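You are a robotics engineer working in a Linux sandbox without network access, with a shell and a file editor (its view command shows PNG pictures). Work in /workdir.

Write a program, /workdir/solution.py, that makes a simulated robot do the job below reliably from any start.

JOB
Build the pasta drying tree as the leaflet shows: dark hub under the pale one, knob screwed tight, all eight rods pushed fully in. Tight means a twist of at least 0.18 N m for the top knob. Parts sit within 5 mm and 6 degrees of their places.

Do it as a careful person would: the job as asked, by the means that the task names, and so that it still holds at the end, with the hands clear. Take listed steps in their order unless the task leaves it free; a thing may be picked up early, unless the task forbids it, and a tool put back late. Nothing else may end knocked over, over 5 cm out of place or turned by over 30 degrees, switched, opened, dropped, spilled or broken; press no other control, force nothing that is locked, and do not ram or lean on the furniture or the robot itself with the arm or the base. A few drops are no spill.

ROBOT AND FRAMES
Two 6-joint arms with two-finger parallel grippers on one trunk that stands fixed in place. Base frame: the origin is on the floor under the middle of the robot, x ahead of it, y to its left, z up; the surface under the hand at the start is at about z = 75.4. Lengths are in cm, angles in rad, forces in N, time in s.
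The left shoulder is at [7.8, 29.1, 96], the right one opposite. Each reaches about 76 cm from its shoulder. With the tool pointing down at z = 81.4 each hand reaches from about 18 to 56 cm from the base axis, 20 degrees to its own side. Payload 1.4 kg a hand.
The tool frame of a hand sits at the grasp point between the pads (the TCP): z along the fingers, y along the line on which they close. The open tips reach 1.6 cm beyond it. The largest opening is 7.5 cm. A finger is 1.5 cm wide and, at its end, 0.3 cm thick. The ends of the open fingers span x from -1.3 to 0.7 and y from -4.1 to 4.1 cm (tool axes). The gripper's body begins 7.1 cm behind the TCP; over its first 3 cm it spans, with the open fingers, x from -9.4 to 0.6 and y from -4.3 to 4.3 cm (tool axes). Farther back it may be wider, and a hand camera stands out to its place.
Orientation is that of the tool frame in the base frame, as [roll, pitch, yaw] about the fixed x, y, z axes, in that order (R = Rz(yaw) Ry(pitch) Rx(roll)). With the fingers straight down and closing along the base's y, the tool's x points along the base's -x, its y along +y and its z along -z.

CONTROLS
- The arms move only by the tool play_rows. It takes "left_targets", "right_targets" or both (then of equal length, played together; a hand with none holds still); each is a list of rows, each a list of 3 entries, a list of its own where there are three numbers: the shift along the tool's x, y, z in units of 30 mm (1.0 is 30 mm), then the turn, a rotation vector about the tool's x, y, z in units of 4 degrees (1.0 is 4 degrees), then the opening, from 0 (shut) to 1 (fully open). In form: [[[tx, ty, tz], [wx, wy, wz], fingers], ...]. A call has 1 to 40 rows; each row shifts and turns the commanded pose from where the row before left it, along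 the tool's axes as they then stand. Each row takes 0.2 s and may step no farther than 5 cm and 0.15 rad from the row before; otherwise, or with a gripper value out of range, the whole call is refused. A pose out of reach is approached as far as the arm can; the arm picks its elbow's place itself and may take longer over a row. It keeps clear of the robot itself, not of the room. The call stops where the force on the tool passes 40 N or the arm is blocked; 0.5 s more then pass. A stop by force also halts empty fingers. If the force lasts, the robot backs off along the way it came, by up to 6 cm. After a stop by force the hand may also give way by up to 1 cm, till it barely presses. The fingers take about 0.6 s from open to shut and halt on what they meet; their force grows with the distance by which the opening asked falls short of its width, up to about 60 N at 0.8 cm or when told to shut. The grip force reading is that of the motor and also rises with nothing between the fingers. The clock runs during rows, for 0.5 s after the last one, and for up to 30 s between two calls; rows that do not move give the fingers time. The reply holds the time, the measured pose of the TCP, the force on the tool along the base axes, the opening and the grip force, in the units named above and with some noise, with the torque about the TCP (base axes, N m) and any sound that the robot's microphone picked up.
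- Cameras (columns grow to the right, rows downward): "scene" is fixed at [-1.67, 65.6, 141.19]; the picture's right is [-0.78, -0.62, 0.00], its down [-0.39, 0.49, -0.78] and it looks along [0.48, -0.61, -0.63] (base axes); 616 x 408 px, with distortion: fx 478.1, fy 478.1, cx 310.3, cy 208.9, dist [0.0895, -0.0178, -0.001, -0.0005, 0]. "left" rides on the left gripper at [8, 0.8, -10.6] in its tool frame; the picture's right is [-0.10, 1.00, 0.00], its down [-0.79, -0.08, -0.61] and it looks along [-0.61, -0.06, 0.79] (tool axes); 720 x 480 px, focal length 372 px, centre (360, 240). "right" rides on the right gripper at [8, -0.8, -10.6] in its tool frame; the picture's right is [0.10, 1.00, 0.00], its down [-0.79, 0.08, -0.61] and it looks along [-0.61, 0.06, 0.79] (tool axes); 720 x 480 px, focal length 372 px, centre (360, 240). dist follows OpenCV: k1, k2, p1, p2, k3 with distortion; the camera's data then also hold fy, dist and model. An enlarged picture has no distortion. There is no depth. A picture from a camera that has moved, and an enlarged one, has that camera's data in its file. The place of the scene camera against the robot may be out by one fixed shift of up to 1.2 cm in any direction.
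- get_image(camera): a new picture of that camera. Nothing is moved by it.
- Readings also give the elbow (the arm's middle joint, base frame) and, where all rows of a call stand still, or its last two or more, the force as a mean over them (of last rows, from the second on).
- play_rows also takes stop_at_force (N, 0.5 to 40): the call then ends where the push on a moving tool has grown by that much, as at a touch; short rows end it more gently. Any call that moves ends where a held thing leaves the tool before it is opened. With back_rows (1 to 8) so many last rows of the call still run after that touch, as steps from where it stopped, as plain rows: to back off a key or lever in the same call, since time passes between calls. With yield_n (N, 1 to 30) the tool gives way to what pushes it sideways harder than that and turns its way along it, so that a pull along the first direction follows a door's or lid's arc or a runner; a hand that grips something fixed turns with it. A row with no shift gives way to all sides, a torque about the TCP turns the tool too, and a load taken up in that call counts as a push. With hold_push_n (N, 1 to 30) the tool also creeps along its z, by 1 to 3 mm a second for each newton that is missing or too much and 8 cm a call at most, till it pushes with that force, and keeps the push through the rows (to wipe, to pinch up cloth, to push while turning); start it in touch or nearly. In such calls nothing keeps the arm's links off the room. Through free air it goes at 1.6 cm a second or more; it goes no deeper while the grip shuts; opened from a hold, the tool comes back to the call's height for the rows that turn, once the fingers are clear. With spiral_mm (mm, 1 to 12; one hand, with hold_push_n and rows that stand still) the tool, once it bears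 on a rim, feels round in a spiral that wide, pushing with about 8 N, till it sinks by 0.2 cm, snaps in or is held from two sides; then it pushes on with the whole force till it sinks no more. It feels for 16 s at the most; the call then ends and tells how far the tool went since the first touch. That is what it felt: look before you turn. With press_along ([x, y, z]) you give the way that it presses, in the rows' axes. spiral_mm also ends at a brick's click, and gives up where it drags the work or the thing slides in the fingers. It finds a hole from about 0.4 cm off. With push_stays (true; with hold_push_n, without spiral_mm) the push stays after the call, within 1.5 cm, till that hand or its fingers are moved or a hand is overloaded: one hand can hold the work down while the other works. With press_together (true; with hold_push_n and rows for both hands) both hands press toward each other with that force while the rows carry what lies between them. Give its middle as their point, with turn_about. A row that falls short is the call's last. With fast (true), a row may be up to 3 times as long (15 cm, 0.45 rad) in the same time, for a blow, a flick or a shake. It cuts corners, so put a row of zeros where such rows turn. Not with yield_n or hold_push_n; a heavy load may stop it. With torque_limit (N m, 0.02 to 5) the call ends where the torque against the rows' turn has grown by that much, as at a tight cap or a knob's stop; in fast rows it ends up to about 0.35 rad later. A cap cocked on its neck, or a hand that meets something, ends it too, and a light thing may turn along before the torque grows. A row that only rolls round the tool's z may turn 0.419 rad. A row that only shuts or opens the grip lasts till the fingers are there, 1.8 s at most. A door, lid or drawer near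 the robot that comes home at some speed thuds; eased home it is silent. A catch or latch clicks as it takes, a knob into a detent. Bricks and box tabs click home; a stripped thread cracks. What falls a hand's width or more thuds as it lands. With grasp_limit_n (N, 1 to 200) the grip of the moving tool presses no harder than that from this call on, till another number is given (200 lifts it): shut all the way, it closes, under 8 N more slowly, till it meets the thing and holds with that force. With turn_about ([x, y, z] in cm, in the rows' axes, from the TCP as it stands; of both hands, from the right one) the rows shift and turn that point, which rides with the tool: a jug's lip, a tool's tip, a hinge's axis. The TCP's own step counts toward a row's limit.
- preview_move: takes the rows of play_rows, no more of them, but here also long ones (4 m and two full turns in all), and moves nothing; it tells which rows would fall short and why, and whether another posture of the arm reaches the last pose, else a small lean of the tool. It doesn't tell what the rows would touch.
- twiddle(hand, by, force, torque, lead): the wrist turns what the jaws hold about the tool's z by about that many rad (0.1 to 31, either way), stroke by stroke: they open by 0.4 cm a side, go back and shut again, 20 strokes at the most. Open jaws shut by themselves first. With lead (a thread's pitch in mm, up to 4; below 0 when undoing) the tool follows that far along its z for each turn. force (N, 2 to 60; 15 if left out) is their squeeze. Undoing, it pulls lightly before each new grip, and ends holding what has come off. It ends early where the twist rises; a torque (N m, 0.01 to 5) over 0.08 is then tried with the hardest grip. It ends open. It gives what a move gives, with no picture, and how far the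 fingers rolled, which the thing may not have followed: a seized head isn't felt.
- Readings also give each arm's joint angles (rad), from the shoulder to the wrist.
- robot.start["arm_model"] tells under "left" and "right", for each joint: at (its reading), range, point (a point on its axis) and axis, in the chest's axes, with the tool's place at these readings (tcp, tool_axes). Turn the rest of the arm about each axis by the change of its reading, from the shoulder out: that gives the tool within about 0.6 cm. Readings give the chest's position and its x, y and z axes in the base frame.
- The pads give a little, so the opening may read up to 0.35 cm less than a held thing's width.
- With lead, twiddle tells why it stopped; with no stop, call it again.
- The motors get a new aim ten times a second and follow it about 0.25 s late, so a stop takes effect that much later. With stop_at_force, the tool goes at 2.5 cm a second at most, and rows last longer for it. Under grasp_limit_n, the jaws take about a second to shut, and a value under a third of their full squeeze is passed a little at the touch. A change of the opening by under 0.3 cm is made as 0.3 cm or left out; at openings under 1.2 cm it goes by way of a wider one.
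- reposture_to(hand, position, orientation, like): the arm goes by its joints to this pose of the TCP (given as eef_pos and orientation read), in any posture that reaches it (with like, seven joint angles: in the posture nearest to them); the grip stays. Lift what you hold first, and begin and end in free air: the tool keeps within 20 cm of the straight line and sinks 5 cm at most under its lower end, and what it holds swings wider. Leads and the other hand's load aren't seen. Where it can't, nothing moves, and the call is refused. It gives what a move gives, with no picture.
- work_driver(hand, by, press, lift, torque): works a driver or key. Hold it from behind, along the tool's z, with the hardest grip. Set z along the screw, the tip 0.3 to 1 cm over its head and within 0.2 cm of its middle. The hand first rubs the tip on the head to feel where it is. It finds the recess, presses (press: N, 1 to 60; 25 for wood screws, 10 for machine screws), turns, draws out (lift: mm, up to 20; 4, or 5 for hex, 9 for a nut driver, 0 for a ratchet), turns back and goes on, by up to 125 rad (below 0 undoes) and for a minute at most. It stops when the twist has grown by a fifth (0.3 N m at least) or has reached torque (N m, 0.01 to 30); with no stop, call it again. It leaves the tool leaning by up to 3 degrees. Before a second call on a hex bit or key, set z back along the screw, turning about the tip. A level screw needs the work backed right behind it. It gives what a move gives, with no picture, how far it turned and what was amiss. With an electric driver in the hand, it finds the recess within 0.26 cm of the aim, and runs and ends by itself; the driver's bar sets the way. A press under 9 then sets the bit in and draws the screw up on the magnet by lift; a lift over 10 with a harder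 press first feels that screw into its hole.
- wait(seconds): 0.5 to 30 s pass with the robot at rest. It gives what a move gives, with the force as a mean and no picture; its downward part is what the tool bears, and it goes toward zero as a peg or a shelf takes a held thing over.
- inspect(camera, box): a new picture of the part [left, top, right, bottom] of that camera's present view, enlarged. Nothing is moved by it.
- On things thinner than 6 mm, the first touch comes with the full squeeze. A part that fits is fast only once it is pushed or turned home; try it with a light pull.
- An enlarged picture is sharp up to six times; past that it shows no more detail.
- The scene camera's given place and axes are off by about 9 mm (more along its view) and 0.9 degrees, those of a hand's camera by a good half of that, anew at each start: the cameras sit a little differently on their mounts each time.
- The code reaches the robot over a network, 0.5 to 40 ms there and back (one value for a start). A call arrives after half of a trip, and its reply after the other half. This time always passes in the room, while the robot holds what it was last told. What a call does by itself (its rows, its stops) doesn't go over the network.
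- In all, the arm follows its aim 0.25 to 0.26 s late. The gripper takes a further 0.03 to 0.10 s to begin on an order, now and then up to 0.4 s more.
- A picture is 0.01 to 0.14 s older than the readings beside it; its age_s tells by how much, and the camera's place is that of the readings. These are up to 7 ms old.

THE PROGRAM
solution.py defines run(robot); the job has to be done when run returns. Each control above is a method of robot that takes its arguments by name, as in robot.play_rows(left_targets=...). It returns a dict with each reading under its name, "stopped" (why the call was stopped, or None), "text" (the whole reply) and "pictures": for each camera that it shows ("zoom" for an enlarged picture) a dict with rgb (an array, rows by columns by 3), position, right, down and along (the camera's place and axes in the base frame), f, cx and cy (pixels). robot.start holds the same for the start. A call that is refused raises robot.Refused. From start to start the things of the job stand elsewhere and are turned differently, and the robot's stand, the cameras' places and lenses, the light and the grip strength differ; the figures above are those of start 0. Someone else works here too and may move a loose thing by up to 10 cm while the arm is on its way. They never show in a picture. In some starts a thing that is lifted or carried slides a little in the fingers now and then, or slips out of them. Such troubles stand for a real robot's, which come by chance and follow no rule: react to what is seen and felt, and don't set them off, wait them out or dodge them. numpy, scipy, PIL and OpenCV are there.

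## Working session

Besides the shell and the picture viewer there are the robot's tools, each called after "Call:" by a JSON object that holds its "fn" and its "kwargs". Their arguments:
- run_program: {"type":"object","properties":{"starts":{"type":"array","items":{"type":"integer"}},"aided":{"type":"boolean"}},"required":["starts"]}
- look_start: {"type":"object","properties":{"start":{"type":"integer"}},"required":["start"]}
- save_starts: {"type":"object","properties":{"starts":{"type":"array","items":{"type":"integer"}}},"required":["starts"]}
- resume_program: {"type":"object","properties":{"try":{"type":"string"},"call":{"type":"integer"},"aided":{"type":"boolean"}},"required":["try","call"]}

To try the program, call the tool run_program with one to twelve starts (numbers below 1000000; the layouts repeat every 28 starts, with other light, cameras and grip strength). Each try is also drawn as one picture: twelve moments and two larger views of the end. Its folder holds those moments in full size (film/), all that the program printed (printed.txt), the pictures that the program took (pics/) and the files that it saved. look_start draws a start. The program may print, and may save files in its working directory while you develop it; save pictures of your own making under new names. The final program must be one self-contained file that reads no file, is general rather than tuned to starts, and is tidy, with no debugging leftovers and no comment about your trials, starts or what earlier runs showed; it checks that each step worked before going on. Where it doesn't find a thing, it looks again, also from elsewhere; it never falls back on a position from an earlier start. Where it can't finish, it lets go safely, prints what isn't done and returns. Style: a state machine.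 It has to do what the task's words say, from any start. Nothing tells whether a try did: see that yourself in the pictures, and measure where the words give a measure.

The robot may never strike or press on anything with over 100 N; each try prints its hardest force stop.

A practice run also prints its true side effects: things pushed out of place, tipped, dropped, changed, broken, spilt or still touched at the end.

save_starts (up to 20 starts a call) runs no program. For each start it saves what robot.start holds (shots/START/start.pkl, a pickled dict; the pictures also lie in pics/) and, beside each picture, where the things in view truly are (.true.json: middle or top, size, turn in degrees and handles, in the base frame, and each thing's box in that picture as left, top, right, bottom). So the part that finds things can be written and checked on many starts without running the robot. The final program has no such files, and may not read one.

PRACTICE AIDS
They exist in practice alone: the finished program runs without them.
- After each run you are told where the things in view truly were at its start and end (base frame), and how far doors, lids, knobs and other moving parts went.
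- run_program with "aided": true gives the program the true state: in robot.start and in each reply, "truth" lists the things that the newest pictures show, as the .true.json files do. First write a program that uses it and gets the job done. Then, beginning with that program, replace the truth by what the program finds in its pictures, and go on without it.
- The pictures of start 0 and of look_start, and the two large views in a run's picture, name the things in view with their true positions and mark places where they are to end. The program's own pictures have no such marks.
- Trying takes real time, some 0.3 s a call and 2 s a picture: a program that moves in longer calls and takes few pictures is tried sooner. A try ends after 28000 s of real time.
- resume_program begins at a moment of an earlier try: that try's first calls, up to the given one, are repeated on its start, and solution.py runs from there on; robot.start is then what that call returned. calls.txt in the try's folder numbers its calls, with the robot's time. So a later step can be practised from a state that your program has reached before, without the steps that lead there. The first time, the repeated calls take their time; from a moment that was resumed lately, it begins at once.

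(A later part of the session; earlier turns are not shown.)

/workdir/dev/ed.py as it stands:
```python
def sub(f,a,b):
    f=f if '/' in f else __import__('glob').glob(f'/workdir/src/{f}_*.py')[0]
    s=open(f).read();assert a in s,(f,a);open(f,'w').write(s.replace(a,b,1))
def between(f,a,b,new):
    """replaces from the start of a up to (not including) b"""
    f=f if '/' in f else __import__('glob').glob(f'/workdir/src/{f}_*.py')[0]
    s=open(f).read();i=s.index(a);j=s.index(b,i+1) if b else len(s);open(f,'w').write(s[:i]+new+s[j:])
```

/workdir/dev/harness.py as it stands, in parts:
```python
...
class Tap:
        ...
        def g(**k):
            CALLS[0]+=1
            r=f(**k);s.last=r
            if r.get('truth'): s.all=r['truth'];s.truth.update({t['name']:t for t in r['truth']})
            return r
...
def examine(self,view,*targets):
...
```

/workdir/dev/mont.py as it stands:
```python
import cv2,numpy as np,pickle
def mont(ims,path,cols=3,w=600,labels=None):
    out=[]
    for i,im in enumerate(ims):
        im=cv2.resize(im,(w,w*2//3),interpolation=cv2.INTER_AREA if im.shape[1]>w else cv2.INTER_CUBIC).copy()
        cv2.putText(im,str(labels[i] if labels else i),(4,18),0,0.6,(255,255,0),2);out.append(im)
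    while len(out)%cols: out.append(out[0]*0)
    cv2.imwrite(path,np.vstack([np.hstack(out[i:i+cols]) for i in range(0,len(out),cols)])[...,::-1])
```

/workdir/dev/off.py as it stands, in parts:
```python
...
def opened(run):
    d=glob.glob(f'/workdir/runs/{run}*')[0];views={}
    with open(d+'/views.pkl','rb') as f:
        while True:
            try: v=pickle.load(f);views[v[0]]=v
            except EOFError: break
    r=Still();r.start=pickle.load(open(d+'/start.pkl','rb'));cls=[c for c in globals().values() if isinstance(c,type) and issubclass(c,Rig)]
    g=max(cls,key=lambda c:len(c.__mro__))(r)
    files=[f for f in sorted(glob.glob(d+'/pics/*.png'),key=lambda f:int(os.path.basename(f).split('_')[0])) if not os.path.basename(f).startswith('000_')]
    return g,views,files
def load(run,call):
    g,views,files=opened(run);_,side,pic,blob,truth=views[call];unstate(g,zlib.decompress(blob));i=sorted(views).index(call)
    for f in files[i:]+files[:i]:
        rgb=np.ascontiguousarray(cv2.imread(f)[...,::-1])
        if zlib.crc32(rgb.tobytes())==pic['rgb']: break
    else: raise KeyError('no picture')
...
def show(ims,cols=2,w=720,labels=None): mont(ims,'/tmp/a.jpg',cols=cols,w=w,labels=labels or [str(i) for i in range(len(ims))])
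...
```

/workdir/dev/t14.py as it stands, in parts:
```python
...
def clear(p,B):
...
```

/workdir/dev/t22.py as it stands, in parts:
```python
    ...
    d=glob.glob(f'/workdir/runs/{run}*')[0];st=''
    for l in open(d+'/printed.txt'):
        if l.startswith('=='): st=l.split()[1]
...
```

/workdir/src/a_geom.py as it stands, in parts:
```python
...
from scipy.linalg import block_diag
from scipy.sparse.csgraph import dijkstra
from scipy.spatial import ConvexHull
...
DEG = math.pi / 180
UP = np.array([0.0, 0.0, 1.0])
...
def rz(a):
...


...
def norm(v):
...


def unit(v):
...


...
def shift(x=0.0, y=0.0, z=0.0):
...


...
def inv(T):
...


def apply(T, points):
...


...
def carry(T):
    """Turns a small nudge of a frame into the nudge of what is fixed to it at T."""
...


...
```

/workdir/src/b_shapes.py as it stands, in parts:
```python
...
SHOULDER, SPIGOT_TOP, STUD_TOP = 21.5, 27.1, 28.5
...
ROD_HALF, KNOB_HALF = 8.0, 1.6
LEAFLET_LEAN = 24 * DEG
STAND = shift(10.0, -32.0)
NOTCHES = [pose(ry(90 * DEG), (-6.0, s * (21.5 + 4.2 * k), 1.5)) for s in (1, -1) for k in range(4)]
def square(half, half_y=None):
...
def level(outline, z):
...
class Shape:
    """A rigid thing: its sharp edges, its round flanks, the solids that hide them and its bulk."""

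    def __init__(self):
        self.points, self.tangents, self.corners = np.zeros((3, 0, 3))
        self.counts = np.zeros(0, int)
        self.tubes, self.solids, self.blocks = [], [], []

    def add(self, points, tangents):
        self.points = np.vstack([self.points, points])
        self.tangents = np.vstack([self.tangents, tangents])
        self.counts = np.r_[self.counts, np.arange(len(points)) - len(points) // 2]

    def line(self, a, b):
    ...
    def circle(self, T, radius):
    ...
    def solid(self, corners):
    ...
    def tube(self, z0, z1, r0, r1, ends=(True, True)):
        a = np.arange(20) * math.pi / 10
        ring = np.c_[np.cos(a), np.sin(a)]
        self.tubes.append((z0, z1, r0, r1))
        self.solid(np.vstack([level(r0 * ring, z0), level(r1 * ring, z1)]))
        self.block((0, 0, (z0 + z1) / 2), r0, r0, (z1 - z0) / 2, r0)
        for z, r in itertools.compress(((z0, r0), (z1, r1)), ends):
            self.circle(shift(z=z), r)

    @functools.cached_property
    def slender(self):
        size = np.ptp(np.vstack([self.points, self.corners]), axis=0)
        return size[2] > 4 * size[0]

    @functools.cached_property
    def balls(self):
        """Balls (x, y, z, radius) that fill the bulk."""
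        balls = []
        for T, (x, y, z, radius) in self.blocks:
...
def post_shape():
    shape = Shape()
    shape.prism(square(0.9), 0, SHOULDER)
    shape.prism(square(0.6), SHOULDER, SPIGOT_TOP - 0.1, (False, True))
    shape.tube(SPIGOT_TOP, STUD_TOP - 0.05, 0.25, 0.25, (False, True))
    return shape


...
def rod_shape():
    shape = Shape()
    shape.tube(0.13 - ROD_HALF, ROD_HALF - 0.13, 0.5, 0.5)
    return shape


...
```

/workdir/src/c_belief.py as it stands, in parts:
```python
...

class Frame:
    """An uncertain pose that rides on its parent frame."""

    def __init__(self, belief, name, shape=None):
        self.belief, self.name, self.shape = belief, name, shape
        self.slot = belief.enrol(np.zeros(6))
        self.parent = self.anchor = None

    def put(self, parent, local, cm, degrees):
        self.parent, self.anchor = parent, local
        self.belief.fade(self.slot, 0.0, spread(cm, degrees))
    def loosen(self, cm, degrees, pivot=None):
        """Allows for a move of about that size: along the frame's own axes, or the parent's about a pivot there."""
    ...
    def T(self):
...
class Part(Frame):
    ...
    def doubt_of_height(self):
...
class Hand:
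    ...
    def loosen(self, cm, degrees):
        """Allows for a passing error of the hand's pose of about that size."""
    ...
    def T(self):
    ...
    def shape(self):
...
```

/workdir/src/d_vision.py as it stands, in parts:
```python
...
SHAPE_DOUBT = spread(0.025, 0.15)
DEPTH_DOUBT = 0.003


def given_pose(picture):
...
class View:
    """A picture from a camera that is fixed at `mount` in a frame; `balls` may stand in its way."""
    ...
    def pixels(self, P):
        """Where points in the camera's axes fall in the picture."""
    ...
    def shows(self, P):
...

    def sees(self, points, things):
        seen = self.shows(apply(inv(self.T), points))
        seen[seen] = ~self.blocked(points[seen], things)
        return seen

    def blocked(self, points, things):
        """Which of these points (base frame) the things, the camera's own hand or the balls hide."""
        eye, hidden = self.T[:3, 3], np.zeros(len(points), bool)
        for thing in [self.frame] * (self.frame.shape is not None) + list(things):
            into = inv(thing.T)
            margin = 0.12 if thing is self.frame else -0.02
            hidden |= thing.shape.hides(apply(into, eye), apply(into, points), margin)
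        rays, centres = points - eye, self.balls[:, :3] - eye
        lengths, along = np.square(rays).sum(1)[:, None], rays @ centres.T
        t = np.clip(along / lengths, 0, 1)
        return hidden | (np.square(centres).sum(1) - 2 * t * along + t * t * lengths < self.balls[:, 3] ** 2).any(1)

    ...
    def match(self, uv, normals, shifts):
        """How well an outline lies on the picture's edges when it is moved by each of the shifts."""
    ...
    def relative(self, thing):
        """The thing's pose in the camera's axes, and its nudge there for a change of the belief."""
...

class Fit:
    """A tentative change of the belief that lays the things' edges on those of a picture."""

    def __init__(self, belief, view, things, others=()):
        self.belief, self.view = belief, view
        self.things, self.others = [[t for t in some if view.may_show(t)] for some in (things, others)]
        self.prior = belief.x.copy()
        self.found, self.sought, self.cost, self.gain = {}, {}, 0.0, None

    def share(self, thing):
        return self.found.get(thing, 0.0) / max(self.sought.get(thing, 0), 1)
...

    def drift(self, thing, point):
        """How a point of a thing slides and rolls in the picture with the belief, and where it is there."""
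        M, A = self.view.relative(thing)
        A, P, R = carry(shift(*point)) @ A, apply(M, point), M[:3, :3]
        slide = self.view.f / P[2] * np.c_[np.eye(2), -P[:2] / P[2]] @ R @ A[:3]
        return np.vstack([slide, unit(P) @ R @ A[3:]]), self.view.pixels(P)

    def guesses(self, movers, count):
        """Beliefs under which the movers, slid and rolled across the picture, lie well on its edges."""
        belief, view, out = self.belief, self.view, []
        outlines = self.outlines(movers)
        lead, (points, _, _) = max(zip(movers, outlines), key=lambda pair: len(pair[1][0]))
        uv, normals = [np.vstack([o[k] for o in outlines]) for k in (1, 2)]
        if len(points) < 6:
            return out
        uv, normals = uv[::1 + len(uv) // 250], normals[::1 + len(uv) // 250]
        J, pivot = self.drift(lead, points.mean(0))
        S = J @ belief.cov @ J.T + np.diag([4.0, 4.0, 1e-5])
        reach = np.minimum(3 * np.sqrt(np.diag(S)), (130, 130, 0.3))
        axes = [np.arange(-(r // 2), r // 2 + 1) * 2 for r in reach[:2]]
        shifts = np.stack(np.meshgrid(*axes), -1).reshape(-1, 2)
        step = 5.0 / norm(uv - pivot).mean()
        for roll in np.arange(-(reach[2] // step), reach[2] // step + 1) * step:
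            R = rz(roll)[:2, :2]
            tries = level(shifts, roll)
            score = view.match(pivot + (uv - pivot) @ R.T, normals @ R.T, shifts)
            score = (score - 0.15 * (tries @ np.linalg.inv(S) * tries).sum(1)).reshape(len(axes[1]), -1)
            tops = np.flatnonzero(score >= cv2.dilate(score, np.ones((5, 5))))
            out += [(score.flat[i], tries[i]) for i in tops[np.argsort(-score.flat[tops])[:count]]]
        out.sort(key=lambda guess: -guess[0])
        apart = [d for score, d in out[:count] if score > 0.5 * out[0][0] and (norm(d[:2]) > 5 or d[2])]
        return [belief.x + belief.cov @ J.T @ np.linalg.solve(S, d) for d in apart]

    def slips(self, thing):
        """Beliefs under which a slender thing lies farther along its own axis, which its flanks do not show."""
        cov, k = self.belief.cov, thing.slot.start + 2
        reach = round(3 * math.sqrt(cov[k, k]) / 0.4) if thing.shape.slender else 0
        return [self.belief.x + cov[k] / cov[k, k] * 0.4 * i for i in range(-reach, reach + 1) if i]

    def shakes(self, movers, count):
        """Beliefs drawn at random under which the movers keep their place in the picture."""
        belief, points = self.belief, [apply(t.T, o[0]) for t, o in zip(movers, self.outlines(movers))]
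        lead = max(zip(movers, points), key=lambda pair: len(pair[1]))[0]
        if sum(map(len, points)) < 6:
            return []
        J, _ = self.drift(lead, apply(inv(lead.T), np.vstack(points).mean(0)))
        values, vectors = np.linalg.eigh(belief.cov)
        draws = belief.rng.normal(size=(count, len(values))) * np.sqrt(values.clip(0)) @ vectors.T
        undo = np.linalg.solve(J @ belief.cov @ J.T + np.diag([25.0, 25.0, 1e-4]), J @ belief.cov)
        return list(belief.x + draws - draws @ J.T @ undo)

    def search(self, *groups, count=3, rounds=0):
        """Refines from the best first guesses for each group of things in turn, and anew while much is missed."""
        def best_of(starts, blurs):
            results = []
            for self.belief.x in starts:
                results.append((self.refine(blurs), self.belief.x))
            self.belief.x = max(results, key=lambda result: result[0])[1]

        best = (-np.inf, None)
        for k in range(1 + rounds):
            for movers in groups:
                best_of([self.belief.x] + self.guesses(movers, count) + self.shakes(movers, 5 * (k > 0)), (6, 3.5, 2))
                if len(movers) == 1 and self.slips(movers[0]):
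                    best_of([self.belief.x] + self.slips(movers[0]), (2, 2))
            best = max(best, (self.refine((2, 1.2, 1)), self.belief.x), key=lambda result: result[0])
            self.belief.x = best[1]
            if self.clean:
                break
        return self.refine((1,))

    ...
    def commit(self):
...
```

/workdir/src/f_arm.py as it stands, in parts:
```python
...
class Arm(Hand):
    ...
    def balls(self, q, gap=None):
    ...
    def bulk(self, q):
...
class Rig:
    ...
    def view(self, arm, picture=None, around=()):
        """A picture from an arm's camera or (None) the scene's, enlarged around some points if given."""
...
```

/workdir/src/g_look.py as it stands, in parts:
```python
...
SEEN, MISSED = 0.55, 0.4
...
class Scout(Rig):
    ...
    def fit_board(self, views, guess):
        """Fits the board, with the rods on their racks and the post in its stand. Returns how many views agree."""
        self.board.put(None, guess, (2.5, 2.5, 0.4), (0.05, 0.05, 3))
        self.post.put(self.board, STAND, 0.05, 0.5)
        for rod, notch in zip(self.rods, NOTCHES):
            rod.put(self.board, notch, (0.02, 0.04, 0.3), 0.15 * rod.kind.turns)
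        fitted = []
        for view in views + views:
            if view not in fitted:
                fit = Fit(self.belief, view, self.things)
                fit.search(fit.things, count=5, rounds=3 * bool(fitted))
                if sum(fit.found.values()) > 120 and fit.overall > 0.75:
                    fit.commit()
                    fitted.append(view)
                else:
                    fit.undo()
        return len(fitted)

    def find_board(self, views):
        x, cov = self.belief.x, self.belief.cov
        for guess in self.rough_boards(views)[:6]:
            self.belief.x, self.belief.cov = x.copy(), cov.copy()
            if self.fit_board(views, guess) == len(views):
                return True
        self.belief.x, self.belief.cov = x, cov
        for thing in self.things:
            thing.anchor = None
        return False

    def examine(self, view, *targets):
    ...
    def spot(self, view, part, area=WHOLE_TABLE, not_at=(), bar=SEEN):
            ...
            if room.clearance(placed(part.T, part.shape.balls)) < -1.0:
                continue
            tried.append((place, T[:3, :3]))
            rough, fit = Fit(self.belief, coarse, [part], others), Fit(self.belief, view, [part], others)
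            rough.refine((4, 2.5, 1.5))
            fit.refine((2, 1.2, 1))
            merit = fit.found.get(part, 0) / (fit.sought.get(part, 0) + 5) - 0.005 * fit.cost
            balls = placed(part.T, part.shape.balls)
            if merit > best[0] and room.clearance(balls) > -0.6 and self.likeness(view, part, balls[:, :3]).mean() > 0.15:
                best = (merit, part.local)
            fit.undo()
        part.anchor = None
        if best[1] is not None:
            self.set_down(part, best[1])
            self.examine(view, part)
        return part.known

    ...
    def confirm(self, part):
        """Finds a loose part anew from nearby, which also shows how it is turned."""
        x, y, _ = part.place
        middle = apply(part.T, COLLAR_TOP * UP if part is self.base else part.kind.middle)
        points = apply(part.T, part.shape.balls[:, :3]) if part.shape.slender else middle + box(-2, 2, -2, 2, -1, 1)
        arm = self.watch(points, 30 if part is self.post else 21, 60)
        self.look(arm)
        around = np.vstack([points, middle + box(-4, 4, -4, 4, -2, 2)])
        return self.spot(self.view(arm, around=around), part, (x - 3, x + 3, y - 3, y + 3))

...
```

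View /tmp/a.png

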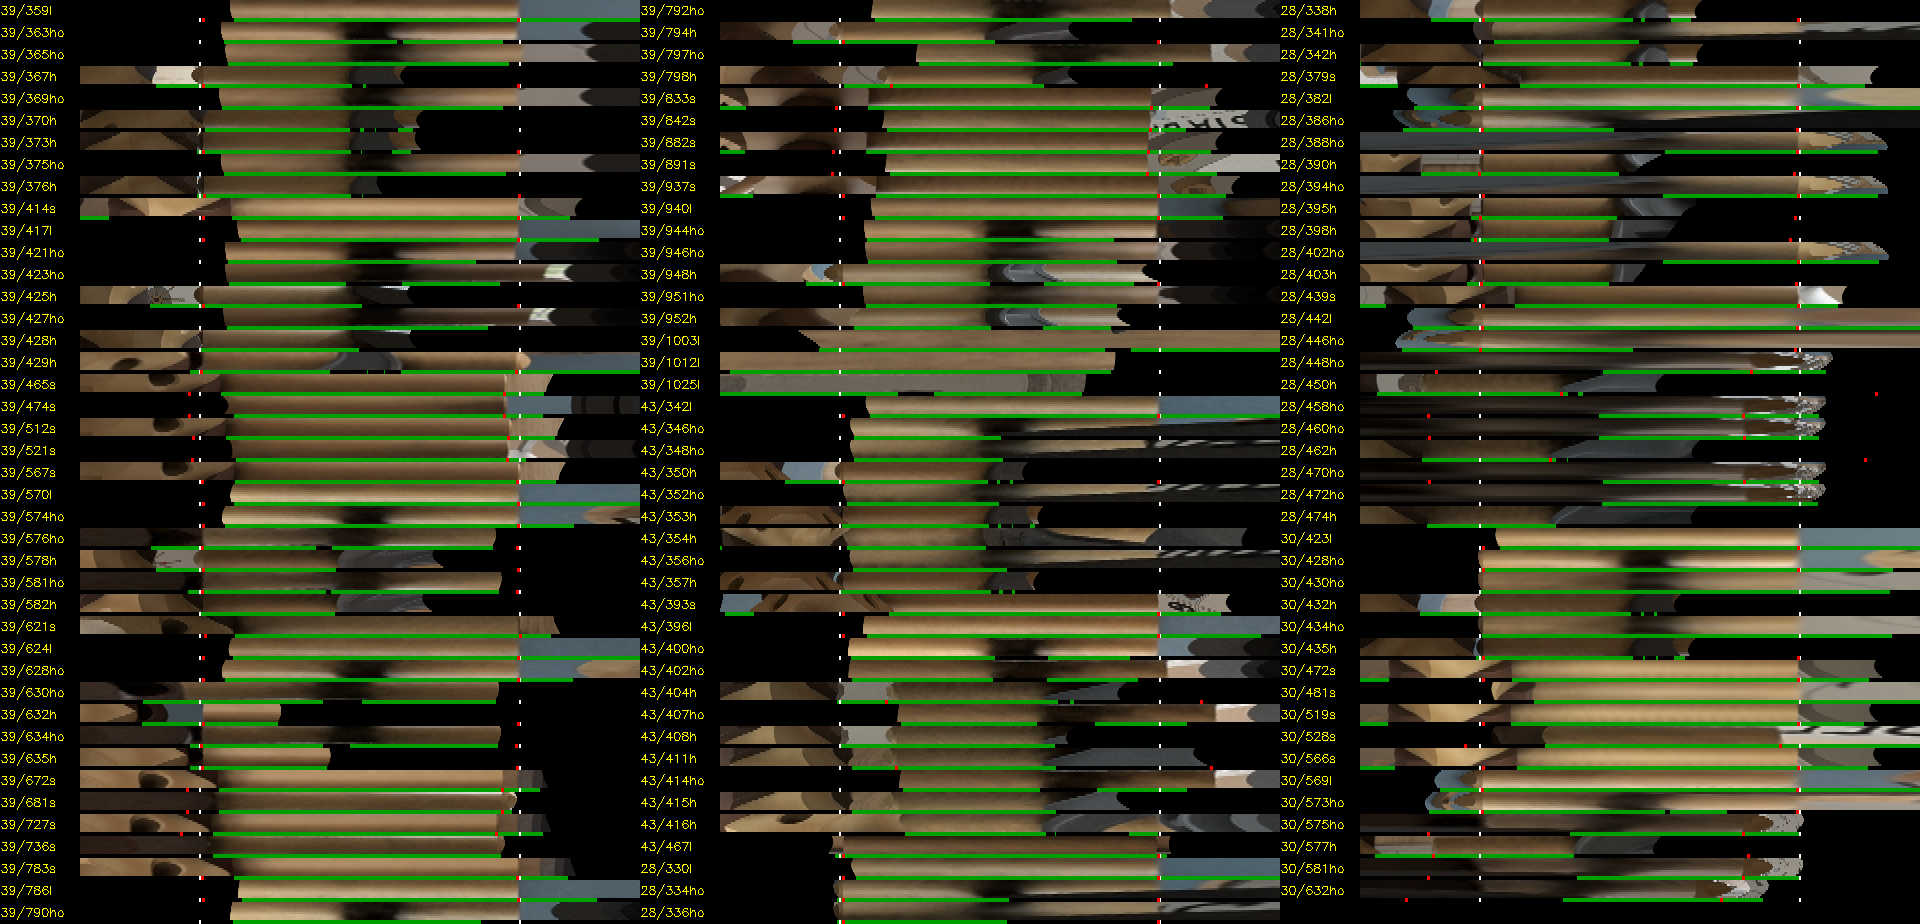

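```bash
cd /workdir/dev && cp -r ../src ../src_024 && python3 - <<'E'
from ed import *
sub('a',"from scipy.sparse.csgraph","from scipy.ndimage import gaussian_filter1d, maximum_filter1d, median_filter, minimum_filter1d\nfrom scipy.sparse.csgraph")
sub('b','''    """A rigid thing: its sharp edges, its round flanks, the solids that hide them and its bulk."""
''','''    """A rigid thing: its sharp edges, its round flanks, the solids that hide them and its bulk.

    A slender thing also has a shaft: the heights between which it is even, and points round its girth.
    """
''')
sub('b',"self.tubes, self.solids, self.blocks = [], [], []","self.tubes, self.solids, self.blocks, self.shaft = [], [], [], None")
between('b',"    @functools.cached_property\n    def slender","    @functools.cached_property\n    def balls","")
sub('b','''        a = np.arange(20) * math.pi / 10
        ring = np.c_[np.cos(a), np.sin(a)]
        self.tubes.append((z0, z1, r0, r1))
        self.solid(np.vstack([level(r0 * ring, z0), level(r1 * ring, z1)]))''','''        self.tubes.append((z0, z1, r0, r1))
        self.solid(np.vstack([level(r0 * RING, z0), level(r1 * RING, z1)]))''')
sub('b',"STAND = shift","RING = np.array([rz(k * 18 * DEG)[:2, 0] for k in range(20)])\nSTAND = shift")
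sub('b','''0.25, 0.25, (False, True))
''','''0.25, 0.25, (False, True))
    shape.shaft = 0.0, SHOULDER, 0.9 * RING / np.abs(RING).max(1, keepdims=True)
''')
sub('b',"shape.tube(0.13 - ROD_HALF, ROD_HALF - 0.13, 0.5, 0.5)","shape.tube(0.13 - ROD_HALF, ROD_HALF - 0.13, 0.5, 0.5, (False, False))\n    shape.shaft = 0.08 - ROD_HALF, ROD_HALF - 0.08, 0.5 * RING")
sub('c','''

class Frame:''','''
    def variance(self, slope):
        return slope @ self.cov @ slope

    def learn(self, slope, miss, sigma):
        """Takes in one measurement, which is `miss` more than was believed."""
        gain = self.cov @ slope / (self.variance(slope) + sigma ** 2)
        self.x, self.cov = self.x + gain * miss, self.cov - np.outer(gain, self.cov @ slope)


class Frame:''')
sub('d',"DEPTH_DOUBT = 0.003\n","DEPTH_DOUBT = 0.003\nSHAFT_STEP, SHAFT_SLIP = 0.05, 4.0\n")
sub('d','''    def sees(self, points, things):
        seen = self.shows(apply(inv(self.T), points))
        seen[seen] = ~self.blocked(points[seen], things)
        return seen

    def blocked(self, points, things):
        """Which of these points (base frame) the things, the camera's own hand or the balls hide."""''','''    def sees(self, points, things, halo=0.0):
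        seen = self.shows(apply(inv(self.T), points))
        seen[seen] = ~self.blocked(points[seen], things, halo)
        return seen

    def blocked(self, points, things, halo=0.0):
        """Which of these points (base frame) the things, the camera's own hand or the balls with a halo hide."""''')
sub('d',"t * t * lengths < self.balls[:, 3] ** 2).any(1)","t * t * lengths < (self.balls[:, 3] + halo) ** 2).any(1)")
sub('d',"        return hidden | (np.square(centres).sum(1) - 2 * t * along + t * t * lengths < (self.balls[:, 3] + halo) ** 2).any(1)",
"        squares = np.square(centres).sum(1) - 2 * t * along + t * t * lengths\n        return hidden | (squares < (self.balls[:, 3] + halo) ** 2).any(1)")
between('d',"    def drift(self, thing, point):","    def guesses(","")
between('d',"    def slips(self, thing):","    def shakes(","")
sub('d','''                if len(movers) == 1 and self.slips(movers[0]):
                    best_of([self.belief.x] + self.slips(movers[0]), (2, 2))
''','')
sub('d',"self.drift(lead, points","view.drift(lead, points")
sub('d',"self.drift(lead, apply","self.view.drift(lead, apply")
sub('d','''

class Fit:''','''
    def drift(self, thing, point):
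        """How a point of a thing slides and rolls in the picture with the belief, and where it is there."""
        M, A = self.relative(thing)
        A, P, R = carry(shift(*point)) @ A, apply(M, point), M[:3, :3]
        slide = self.f / P[2] * np.c_[np.eye(2), -P[:2] / P[2]] @ R @ A[:3]
        return np.vstack([slide, unit(P) @ R @ A[3:]]), self.pixels(P)

    def breaks(self, points, things):
        """How clearly the picture breaks off across some lines of points, step by step, and where they are in sight."""
        seen = minimum_filter1d(self.sees(points.reshape(-1, 3), things, 0.5).reshape(points.shape[:2]), 9)
        tone = cv2.remap(self.tone, self.pixels(apply(inv(self.T), points)).astype(np.float32), None, cv2.INTER_LINEAR)
        change = gaussian_filter1d(tone, 1.3, axis=1, order=1)
        change = (seen * norm(change - median_filter(change, (1, 15, 1)))).sum(0) / np.maximum(seen.sum(0), 1)
        seen = seen.sum(0) >= 3
        floor = 0.006 + 3 * np.median(change[seen]) if seen.any() else 1.0
        return seen * (change == maximum_filter1d(change, 7)) * change ** 2 / (change ** 2 + floor ** 2), seen

    def shaft_end(self, thing, things):
        """The clearest end of a shaft as a point of the thing, and how much farther along the axis it shows."""
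        low, high, girth = thing.shape.shaft
        girth = girth[girth @ unit(apply(inv(thing.T), self.T[:3, 3])[:2]) > 0.55 * norm(girth)]
        z = np.arange(low - SHAFT_SLIP, high + SHAFT_SLIP, SHAFT_STEP)
        clarity, seen = self.breaks(apply(thing.T, np.stack([level(girth, h) for h in z], 1)), set(things) - {thing})
        first = np.arange(round(2 * SHAFT_SLIP / SHAFT_STEP))
        last, slips, within = first + len(z) - len(first), z[first] - low, np.cumsum(clarity ** 2)
        score = sum(clarity[k] - 0.35 * seen[k] for k in (first, last)) - within[last - 5] + within[first + 4]
        score -= 0.3 * np.minimum(np.abs(slips), 1)
        best = score.argmax()
        k, end = max((first[best], low), (last[best], high), key=lambda pair: clarity[pair[0]])
        if clarity[k] < 0.4 or score[best] < max(0.1, score[np.abs(slips - slips[best]) > 0.27].max() + 0.15):
            return None
        return np.r_[girth.mean(0), end], z[k] - end


class Fit:''')
sub('g','''        fit.commit()
        return [t for t in targets if shares.get(t, 0) > SEEN]
''','''        fit.commit()
        seen = [t for t in targets if shares.get(t, 0) > SEEN]
        for thing in seen:
            self.place_lengthwise(view, thing)
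        return seen

    def place_lengthwise(self, view, thing):
        """Learns from the end of a shaft how far it has slid along its axis, which its flanks do not show."""
        end, slip = thing.shape.shaft and view.shaft_end(thing, self.things) or (None, None)
        if end is not None:
            here, there, ahead = [view.drift(thing, end + z * UP) for z in (0.0, slip, 0.1)]
            along = ahead[1] - here[1]
            slope, miss, sigma = unit(along) @ here[0][:2], unit(along) @ (there[1] - here[1]), 0.7 + 0.4 * norm(along)
            if miss ** 2 > 6 * (self.belief.variance(slope) + sigma ** 2):
                thing.loosen((0, 0, 2 * abs(slip)), 0)
            self.belief.learn(slope * miss / (slope[thing.slot][2] * slip) if slip else slope, miss, sigma)
''')
sub('g',"            self.belief.learn(slope * miss / (slope[thing.slot][2] * slip) if slip else slope, miss, sigma)\n","            self.belief.learn(slope, miss, sigma)\n")
sub('g',"slope, miss, sigma = unit(along) @ here[0][:2], unit(along) @ (there[1] - here[1]), 0.7 + 0.4 * norm(along)","slope, miss, sigma = unit(along) @ there[0][:2], 10 * norm(along) * slip, 0.7 + 0.4 * norm(along)")
sub('g','''            here, there, ahead = [view.drift(thing, end + z * UP) for z in (0.0, slip, 0.1)]
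            along = ahead[1] - here[1]
            slope, miss, sigma = unit(along) @ there[0][:2], 10 * norm(along) * slip, 0.7 + 0.4 * norm(along)
            if miss ** 2 > 6 * (self.belief.variance(slope) + sigma ** 2):
                thing.loosen((0, 0, 2 * abs(slip)), 0)
            self.belief.learn(slope, miss, sigma)
''','''            slide = view.drift(thing, end + slip * UP)[0][:2]
            along = slide[:, thing.slot][:, 2]
            slope, sigma = along @ slide / (along @ along), 0.04 + 0.7 / norm(along)
            if slip ** 2 > 6 * (self.belief.variance(slope) + sigma ** 2):
                thing.loosen((0, 0, 2 * abs(slip)), 0)
            self.belief.learn(slope, slip, sigma)
''')
sub('g',"if part.shape.slender else","if part.shape.shaft else")
sub('g','''.mean() > 0.15:
                best = (merit, part.local)
''','''.mean() > 0.15:
                if not part.shape.shaft or view.shaft_end(part, others):
                    best = (merit, part.local)
''')
E
cat lib.py | head -30; cat > t25.py <<'E'
"""re-examines all views of shafts in a run; prints slip and doubt"""
from off import *
import re
for run in sys.argv[1:]:
    d=glob.glob(f'/workdir/runs/{run}*')[0];line=''
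    for l in open(d+'/printed.txt'):
        m=re.match(r'  #(\d+) look (\w+) f(\d+).*\|.*(rod \d|post)',l)
        if not m: continue
        call=int(m[1]);g,v=load(run,call);p=next(p for p in g.parts if p.name==m[4])
        if not p.known or p.fitted: continue
        got=[];f=View.shaft_end
        View.shaft_end=lambda s,t,th:got.append(f(s,t,th)) or got[-1]
        ok=g.examine(v,p.host,p) if p.begun else g.examine(v,p);View.shaft_end=f
        w='s' if p.begun else ('o' if p.parent is v.frame else 'h') if p.parent in g.arms else 'l'
        line+=f" {call}{'P' if p is g.post else ''}{w}"+('NO' if p not in ok else '-' if got[-1] is None else f"{p.height if w=='s' else got[-1][1]:+.2f}".replace('0.','.',1)+(f'~{p.doubt_of_height():.2f}'.replace('0.','.') if w=='s' else ''))
    print(run,line,flush=True)
E
(timeout 570 python3 t25.py 024_start39 024_start43 024_start28 > /tmp/s1.txt 2>&1 & timeout 570 python3 t25.py 024_start46 024_start30 > /tmp/s2.txt 2>&1; wait); cat /tmp/s1.txt /tmp/s2.txt | cut -c1-1500
```

```text
import pickle,json,sys,glob,time,os
os.environ.setdefault('OMP_NUM_THREADS','1');os.environ.setdefault('OPENBLAS_NUM_THREADS','1')
sys.path.insert(0,'/workdir/dev')
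for _f in sorted(glob.glob('/workdir/src/[a-w]_*.py')): exec(compile(open(_f).read(),_f,'exec'),globals())
from mont import mont
np.set_printoptions(precision=2,suppress=True,linewidth=200)
def overlay(fit,scale=1):
    view=fit.view
    im=cv2.resize(view.rgb,None,fx=scale,fy=scale,interpolation=cv2.INTER_CUBIC).copy()
    for _,uv,n in fit.outlines(fit.things):
        if not len(uv): continue
        w,wt=view.peaks(uv,n,3); ok=(wt*(abs(w)<1.5)).max(1)>0.4
        for (u,v),o in zip(uv,ok): cv2.circle(im,(int(((u+.5)*scale-.5)*16),int(((v+.5)*scale-.5)*16)),20,(0,255,0) if o else (255,0,0),-1,cv2.LINE_AA,4)
    return im
def dg(d): return np.r_[d[:3],d[3:]/DEG]
024_start39  13Pl- 17Po- 19Po- 21Ph-.00 23Po- 24Ph-.00 25Ph-.05 48Ps- 60Ps+.03~.12 359l-.09 363o- 365o- 367h+.45 369o- 370h- 371hNO 373h+.05 375o- 376h-.10 414s+.15~.11 417l-.09 421o- 423o- 425h+.10 427o- 428h- 429h-.10 465s- 474s+.05~.11 512s-.01~.07 521s+.06~.15 567s- 570l-.09 574o- 576o- 578h+.00 581o- 582h+.05 621s- 624l-.09 628o- 630o- 632h+.15 634o- 635h+.05 672s+.06~.07 681s- 727s+.05~.07 736s- 783s+.05~.07 786l-.09 790o- 792o- 794h+.25 797o- 798h- 833s- 842s+.40~.10 882s+.00~.11 891s+.49~.10 937s- 940l-.09 944o- 946o- 948h+.20 951o- 952h- 987sNO 989sNO 997sNO 999sNO 1003l- 1012l- 1025l- 1038lNO 1048lNO 1052lNO 1062lNO 1087lNO
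024_start43  13Pl- 17Po- 20Po- 22Ph-.00 24Po- 25Ph-.00 26PhNO 28Ph-.00 30Po- 31Ph-.00 48Ps- 342l-.09 346o- 348o- 350h-.55 352o- 353h- 354h- 356o- 357h- 393s+.06~.12 396l-.09 400o- 402o- 404h- 407o- 408h- 409hNO 411h- 414o- 415h- 416h- 451sNO 453sNO 461sNO 463sNO 467l-
024_start28  13Pl- 17Po- 20Po- 22Ph-.00 24Po- 25Ph-.00 26Ph+.05 42Ps- 330l-.04 334o- 336o- 338h+.15 341o- 342h- 379s-.09~.12 382l- 386o-.05 388o-.09 390h-.20 394o-.04 395h-.10 396hNO 398h-.30 402o-.04 403h+.00 439s+.01~.09 442l- 446o- 448o- 450h- 458o- 460o- 462h- 470o- 472o- 474h-
024_start46  13Pl-.00 17Po- 20Po- 22Ph-.00 25Po- 26Ph-.00 27Ph-.00 40Po- 42Po- 44Ph-.00 47Po- 48Ph-.00 49Ph+.05 62Po- 64Po- 66Ph-.00 68Po- 69Ph-.00 70Ph-.00 86Ps- 361l-.09 365o- 367o- 369h+.20 371o- 372h- 416s+.06~.10 419l- 424o- 426o- 428h-.25 432o- 433h- 469s+.16~.07 478s- 516s- 519l-.04 523o- 525o- 527h+.25 529o- 530h+.05 567s+.01~.07 570l- 574o- 576o- 578h+.00 580o- 581h+.05 617s- 620l-.04 624o- 626o- 628h+.10 632o- 633h- 634hNO 636h- 639o- 640h- 677s+.01~.08 680l-.04 684o- 686o- 688h- 690o- 691h- 726s+.20~.09 735s- 773s+.16~.08 776l- 780o- 782o- 784h+.05 787o- 788h-.05 823s+.21~.07 832s+.25~.06 870s+.21~.07 873l- 877o- 879o+.01 881h+.10 883o-.04 884h+.00 919s-
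024_start30  13Pl-.00 17Po- 19Po- 21Ph-.00 24Po- 25Ph-.00 26Ph-.00 44Ps-.00~.12 423l-.04 428o- 430o- 432h- 434o- 435h+.05 472s+.20~.11 481s- 519s+.25~.11 528s+.14~.08 566s-.05~.11 569l- 573o- 575o- 577h- 581o- 582hNO 624oNO 625oNO 631oNO 632o-
```

```bash
cd /workdir/dev && python3 - <<'E'
from ed import *
sub('d',"np.cumsum(clarity ** 2)","np.cumsum(clarity ** 4)")
sub('d',"score[best] < max(0.1, score[np.abs(slips - slips[best]) > 0.27].max() + 0.15)","score[best] < score[np.abs(slips - slips[best]) > 0.27].max() + 0.15")
E
cat > t25.py <<'E'
"""re-examines all views of shafts in a run; prints slip and doubt; strips of the failures"""
from off import *
import re
rows=[];B=View.breaks
def breaks(s,points,things):
    r=B(s,points,things);im=cv2.remap(s.rgb,s.pixels(apply(inv(s.T),points)).astype(np.float32),None,cv2.INTER_LINEAR)
    im=cv2.resize(im,(im.shape[1],12),interpolation=0);bar=np.zeros((8,im.shape[1],3),np.uint8);bar[:,r[1]]=(0,90,0)
    for k in np.flatnonzero(r[0]>.15): bar[:int(8*r[0][k]+.5),k]=(255,60,60)
    breaks.im=np.pad(np.vstack([im,bar]),((0,0),(0,600-im.shape[1]),(0,0)));return r
View.breaks=breaks
for run in sys.argv[1:]:
    d=glob.glob(f'/workdir/runs/{run}*')[0];line=''
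    for l in open(d+'/printed.txt'):
        m=re.match(r'  #(\d+) look (\w+) f(\d+).*\|.*(rod \d|post)',l)
        if not m: continue
        call=int(m[1]);g,v=load(run,call);p=next(p for p in g.parts if p.name==m[4])
        if not p.known or p.fitted: continue
        got=[];f=View.shaft_end
        def se(s,t,th):
            r=f(s,t,th)
            if t is p: got.append((r,breaks.im))
            return r
        View.shaft_end=se
        ok=g.examine(v,p.host,p) if p.begun else g.examine(v,p);View.shaft_end=f
        w='s' if p.begun else ('o' if p.parent is v.frame else 'h') if p.parent in g.arms else 'l'
        line+=f" {call}{'P' if p is g.post else ''}{w}"+('NO' if p not in ok else '-' if got[-1][0] is None else f"{p.height if w=='s' else got[-1][0][1]:+.2f}".replace('0.','.',1))
        if p in ok and got[-1][0] is None:
            lab=np.zeros((20,60,3),np.uint8);cv2.putText(lab,f"{run[-2:]}/{call}{w}",(0,14),0,.36,(255,255,0));rows.append(np.hstack([lab,got[-1][1]]))
    print(run,line,flush=True)
pickle.dump(rows,open(f'/tmp/rows_{sys.argv[1]}.pkl','wb'))
E
cat > t25.sh <<'E'
rm -f /tmp/rows_*; (timeout 570 python3 t25.py $1 > /tmp/s1.txt 2>&1 & timeout 570 python3 t25.py $2 > /tmp/s2.txt 2>&1; wait); cat /tmp/s1.txt /tmp/s2.txt | cut -c1-1500
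python3 -c "
import pickle,glob,numpy as np,cv2
r=[x for f in sorted(glob.glob('/tmp/rows_*')) for x in pickle.load(open(f,'rb'))];n=-(-len(r)//3);r+=[0*r[0]]*(3*n-len(r));cv2.imwrite('/tmp/a.png',np.hstack([np.vstack(r[k*n:k*n+n]) for k in range(3)])[...,::-1])"
E
bash t25.sh "024_start39" "024_start43 024_start28"
```

```text
024_start39  13Pl-.05 17Po- 19Po- 21Ph-.00 23Po- 24Ph-.00 25Ph-.05 48Ps+.12 60Ps+.03 359l-.09 363o- 365o- 367h- 369o- 370h- 371hNO 373h+.05 375o- 376h-.10 414s+.15 417l-.09 421o- 423o- 425h+.10 427o- 428h- 429h-.10 465s+.01 474s+.05 512s-.01 521s+.06 567s+.01 570l-.09 574o+.16 576o+.00 578h- 581o+.00 582h+.05 621s+.16 624l-.09 628o-.09 630o- 632h+.15 634o-.05 635h+.05 672s+.06 681s+.00 727s+.05 736s- 783s+.05 786l-.09 790o- 792o- 794h+.25 797o- 798h+2.45 833s+.06 842s+.40 882s+.00 891s+.49 937s+.11 940l-.09 944o- 946o- 948h+.20 951o- 952h- 987sNO 989sNO 997sNO 999sNO 1003l- 1012l- 1025l- 1038lNO 1048lNO 1052lNO 1062lNO 1087lNO
024_start43  13Pl-.00 17Po- 20Po- 22Ph-.00 24Po- 25Ph-.00 26PhNO 28Ph-.00 30Po- 31Ph-.00 48Ps+.04 342l-.09 346o- 348o- 350h-.55 352o- 353h- 354h- 356o- 357h- 393s+.06 396l-.09 400o- 402o- 404h+.00 407o- 408h+2.45 409hNO 411h- 414o- 415h- 416h- 451sNO 453sNO 461sNO 463sNO 467l+.05
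024_start28  13Pl-.00 17Po- 20Po- 22Ph-.00 24Po- 25Ph-.00 26Ph+.05 42Ps+.04 330l-.04 334o+.10 336o+.10 338h+.15 341o- 342h- 379s-.09 382l+.00 386o-.05 388o-.09 390h-.20 394o-.04 395h-.10 396hNO 398h-.30 402o-.04 403h+.00 439s+.01 442l-.05 446o-.45 448o+.21 450h-2.95 458o- 460o- 462h- 470o-2.69 472o-2.94 474h-
```

View /tmp/a.png

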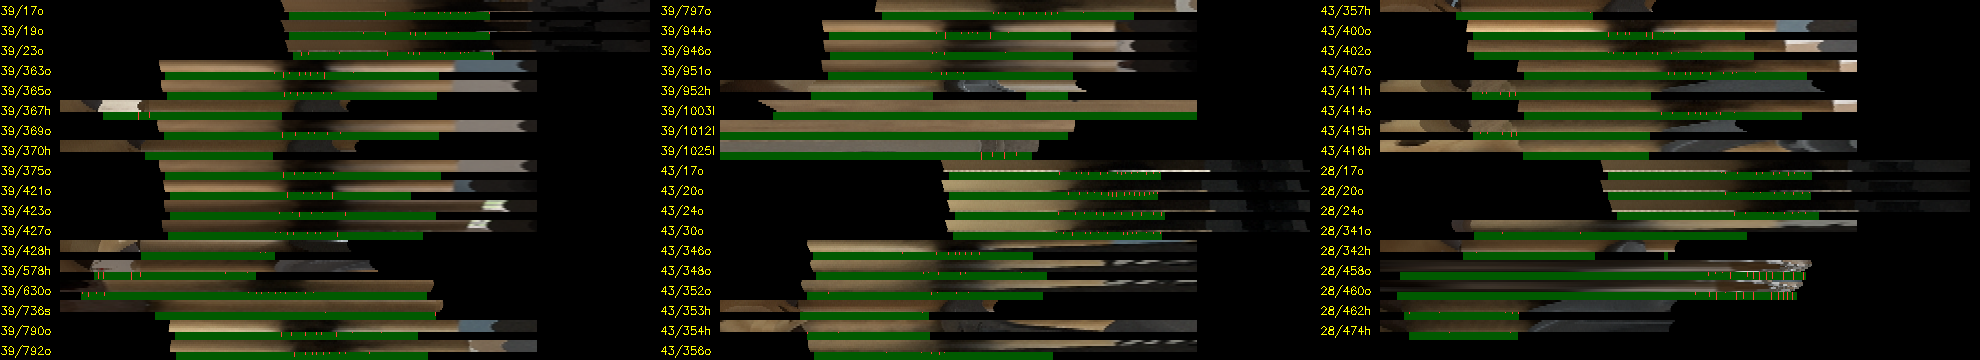

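```bash
cd /workdir/dev && python3 - <<'E'
from ed import *
sub('d',"SHAFT_STEP, SHAFT_SLIP = 0.05, 4.0\n","SLIP_STEP = 0.05\nSLIPS = np.arange(-90, 91) * SLIP_STEP\n")
between('d',"    def breaks(self, points, things):","\n\nclass Fit:",'''    def breaks(self, points, things):
        """How clearly the picture breaks off across all of some lines, step by step, and where they are in sight."""
        seen = minimum_filter1d(self.sees(points.reshape(-1, 3), things, 0.5).reshape(points.shape[:2]), 7)
        tone = cv2.remap(self.tone, self.pixels(apply(inv(self.T), points)).astype(np.float32), None, cv2.INTER_LINEAR)
        change = gaussian_filter1d(tone, 1.3, axis=1, order=1)
        change = norm(change - median_filter(change, (1, 15, 1))) + 0.001
        change, seen = np.exp((seen * np.log(change)).sum(0) / np.maximum(seen.sum(0), 1)), seen.sum(0) >= 3
        floor = 0.006 + 3 * np.percentile(change[seen], 35) if seen.any() else 1.0
        return seen * (change == maximum_filter1d(change, 7)) * change ** 2 / (change ** 2 + floor ** 2), seen

    def shaft_end(self, thing, things):
        """A point on the clearest end of a shaft's silhouette, and how much farther along the axis it shows."""
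        *heights, girth = thing.shape.shaft
        eye, score, ends = apply(inv(thing.T), self.T[:3, 3]), -0.3 * np.minimum(np.abs(SLIPS), 1), []
        for z, outward in zip(heights, (-1, 1)):
            facing = max(0.0, outward * (eye[2] - z) / norm(eye[:2]))
            rim = girth[girth @ unit(eye[:2]) * (-1 if facing else 1) > 0.55 * norm(girth)]
            clarity, seen = self.breaks(apply(thing.T, np.stack([level(rim, z + outward * s) for s in SLIPS], 1)),
                                        [t for t in things if t is not thing])
            face = np.zeros(5 + round(2 * facing * girth.max() / SLIP_STEP))
            score += (clarity - 0.35 * seen - np.r_[face, np.cumsum(clarity ** 4)][:len(SLIPS)])[::outward]
            ends.append((clarity[::outward], np.r_[rim.mean(0), z]))
        best = score.argmax()
        clarity, point = max(ends, key=lambda end: end[0][best])
        sure = clarity[best] > 0.4 and score[best] > score[np.abs(SLIPS - SLIPS[best]) > 0.27].max() + 0.15
        return (point, SLIPS[best]) if sure else None
''')
sub('d',"margin = 0.12 if thing is self.frame else -0.02","margin = 0.12 if thing is self.frame and not halo else -0.02")
sub('./t25.py',"breaks.im=np.pad(np.vstack([im,bar]),((0,0),(0,600-im.shape[1]),(0,0)));return r","breaks.two=getattr(breaks,'two',[])[-1:]+[np.pad(np.vstack([im,bar]),((0,0),(0,4),(0,0)))];breaks.im=np.hstack([breaks.two[0][:,::-1],breaks.two[-1]]);return r")
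sub('./t25.py',"if p in ok and got[-1][0] is None:","if p in ok and (got[-1][0] is None and not(p is g.post and w=='o') or got[-1][0] is not None and abs(p.height if w=='s' else got[-1][0][1])>.25):")
E
sed -i 's/-len(r)\/\/3/-len(r)\/\/4/; s/3\*n-len/4*n-len/; s/range(3)/range(4)/' t25.sh
bash t25.sh "024_start39 024_start30" "024_start43 024_start28 024_start46"
```

```text
024_start39  13Pl-.05 17Po- 19Po- 21Ph+.00 23Po- 24Ph+.00 25Ph+.00 48Ps+.13 60Ps-.67 359l-.10 363o-.15 365o-.25 367h+.40 369o-.15 370h- 371hNO 373h+.25 375o+.05 376h+.35 414s+.14 417l-.10 421o- 423o- 425h+.05 427o- 428h- 429h-.15 465s-.00 474s+.09 512s+.03 521s+.10 567s+.00 570l-.05 574o+.15 576o+.00 578h-.05 581o+.00 582h+.35 621s+.15 624l-.05 628o-.05 630o-1.75 632h+.15 634o-.05 635h+.05 672s+.05 681s- 727s+.04 736s- 783s+.04 786l-.10 790o- 792o- 794h+.25 797o- 798h+2.45 833s+.05 842s+.39 882s-.01 891s+.49 937s+.10 940l-.10 944o- 946o- 948h+.25 951o- 952h- 987sNO 989sNO 997sNO 999sNO 1003l- 1012l- 1025l- 1038lNO 1048lNO 1052lNO 1062lNO 1087lNO
024_start30  13Pl+.05 17Po- 19Po- 21Ph+.00 24Po- 25Ph+.00 26Ph+.05 44Ps- 423l-.05 428o-.15 430o- 432h+.20 434o- 435h+.30 472s+.19 481s- 519s+.24 528s+.14 566s-.06 569l+.05 573o+.05 575o-.20 577h-2.35 581o-2.65 582hNO 624oNO 625oNO 631oNO 632o-3.80
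024_start43  13Pl+.05 17Po- 20Po- 22Ph+.00 24Po- 25Ph+.00 26PhNO 28Ph+.00 30Po- 31Ph+.00 48Ps-.72 342l-.10 346o-.30 348o-.65 350h-.20 352o-.50 353h- 354h- 356o- 357h+.30 393s+.05 396l-.05 400o- 402o- 404h+.15 407o- 408h+2.60 409hNO 411h- 414o- 415h- 416h- 451sNO 453sNO 461sNO 463sNO 467l+.00
024_start28  13Pl+.00 17Po- 20Po- 22Ph+.00 24Po- 25Ph+.00 26Ph+.05 42Ps-.46 330l-.05 334o- 336o-.05 338h+.10 341o- 342h- 379s-.09 382l+.05 386o+.00 388o+.00 390h-.10 394o+.00 395h-.10 396hNO 398h- 402o+.00 403h+.00 439s-.00 442l+.00 446o-.05 448o+.00 450h- 458o-2.55 460o- 462h- 470o-3.00 472o- 474h-
024_start46  13Pl-.05 17Po- 20Po- 22Ph+.00 25Po- 26Ph+.00 27Ph+.05 40Po- 42Po- 44Ph+.00 47Po- 48Ph+.00 49Ph+.05 62Po- 64Po- 66Ph+.00 68Po- 69Ph+.00 70Ph+.00 86Ps-.44 361l-.10 365o-.10 367o+.50 369h+.15 371o- 372h- 416s+.05 419l+.00 424o+.05 426o-.05 428h- 432o- 433h- 469s+.15 478s+.17 516s+.18 519l-.05 523o- 525o- 527h+.20 529o- 530h+.35 567s+.05 570l+.05 574o+.10 576o- 578h+.00 580o- 581h+.05 617s+.15 620l-.05 624o- 626o- 628h+.10 632o- 633h- 634hNO 636h- 639o- 640h- 677s-.00 680l-.05 684o- 686o- 688h+1.15 690o- 691h- 726s+.19 735s+.26 773s+.15 776l+.10 780o+.00 782o-.05 784h+.05 787o- 788h-.05 823s+.24 832s+.24 870s+.20 873l+.10 877o+.20 879o+.00 881h+.10 883o-.05 884h+.00 919s+.19
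```

View /tmp/a.png

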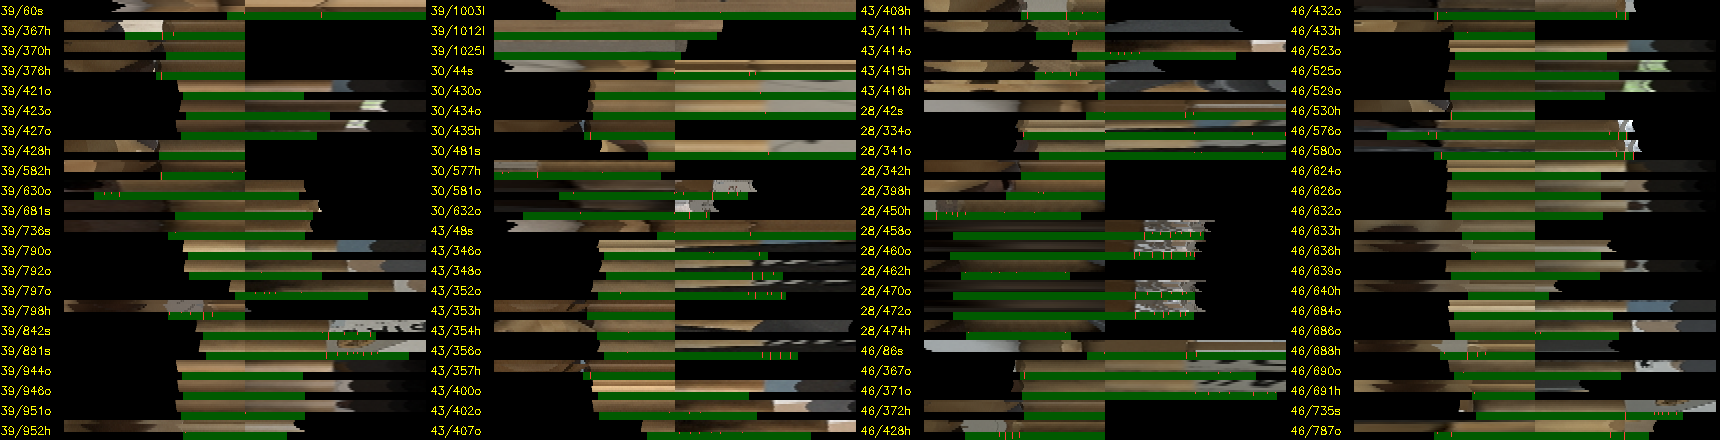

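```bash
cd /workdir/dev && cat > t26.py <<'E'
from off import *
ims=[];B=View.breaks;two=[]
def breaks(s,points,things):
    r=B(s,points,things);im=cv2.remap(s.rgb,s.pixels(apply(inv(s.T),points)).astype(np.float32),None,cv2.INTER_LINEAR)
    two.append((s.pixels(apply(inv(s.T),points)),r));return r
View.breaks=breaks
for a in sys.argv[1:]:
    run,call=a.split('/');g,v=load('024_start'+run,int(call));p=g.part;two.clear()
    g.examine(v,p.host,p) if p.begun else g.examine(v,p)
    uv,r=two[-2];im=v.rgb.copy()
    for k in np.flatnonzero(r[0]>.3):
        for u in uv[:,k]: cv2.circle(im,(int(u[0]),int(u[1])),1,(255,0,0),-1)
    c=uv[:,90].mean(0).astype(int);im=np.pad(im,((200,200),(200,200),(0,0)))[c[1]+60:c[1]+340,c[0]+20:c[0]+380]
    ims.append(im);print(a,[(round(SLIPS[k],2),round(float(r[0][k]),2)) for k in np.flatnonzero(r[0]>.3)],apply(inv(p.T),v.T[:3,3]))
show(ims,4,400,sys.argv[1:])
E
python3 t26.py 43/404 39/798 46/428 46/688
```

```text
43/404 [(np.float64(-0.5), 0.62), (np.float64(-0.15), 0.9), (np.float64(2.1), 0.69)] [-10.71  18.1  -18.36]
39/798 [(np.float64(-2.9), 0.65), (np.float64(-2.45), 0.98), (np.float64(-1.8), 0.39), (np.float64(-0.75), 0.38)] [-16.89   8.74 -21.26]
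46/428 [(np.float64(-0.25), 0.73), (np.float64(0.1), 0.88), (np.float64(0.45), 0.99), (np.float64(0.75), 0.65)] [-16.49  18.26 -21.42]
46/688 [(np.float64(-2.05), 0.34), (np.float64(-1.65), 0.58), (np.float64(-1.15), 0.97)] [-17.23  11.78 -28.  ]
```

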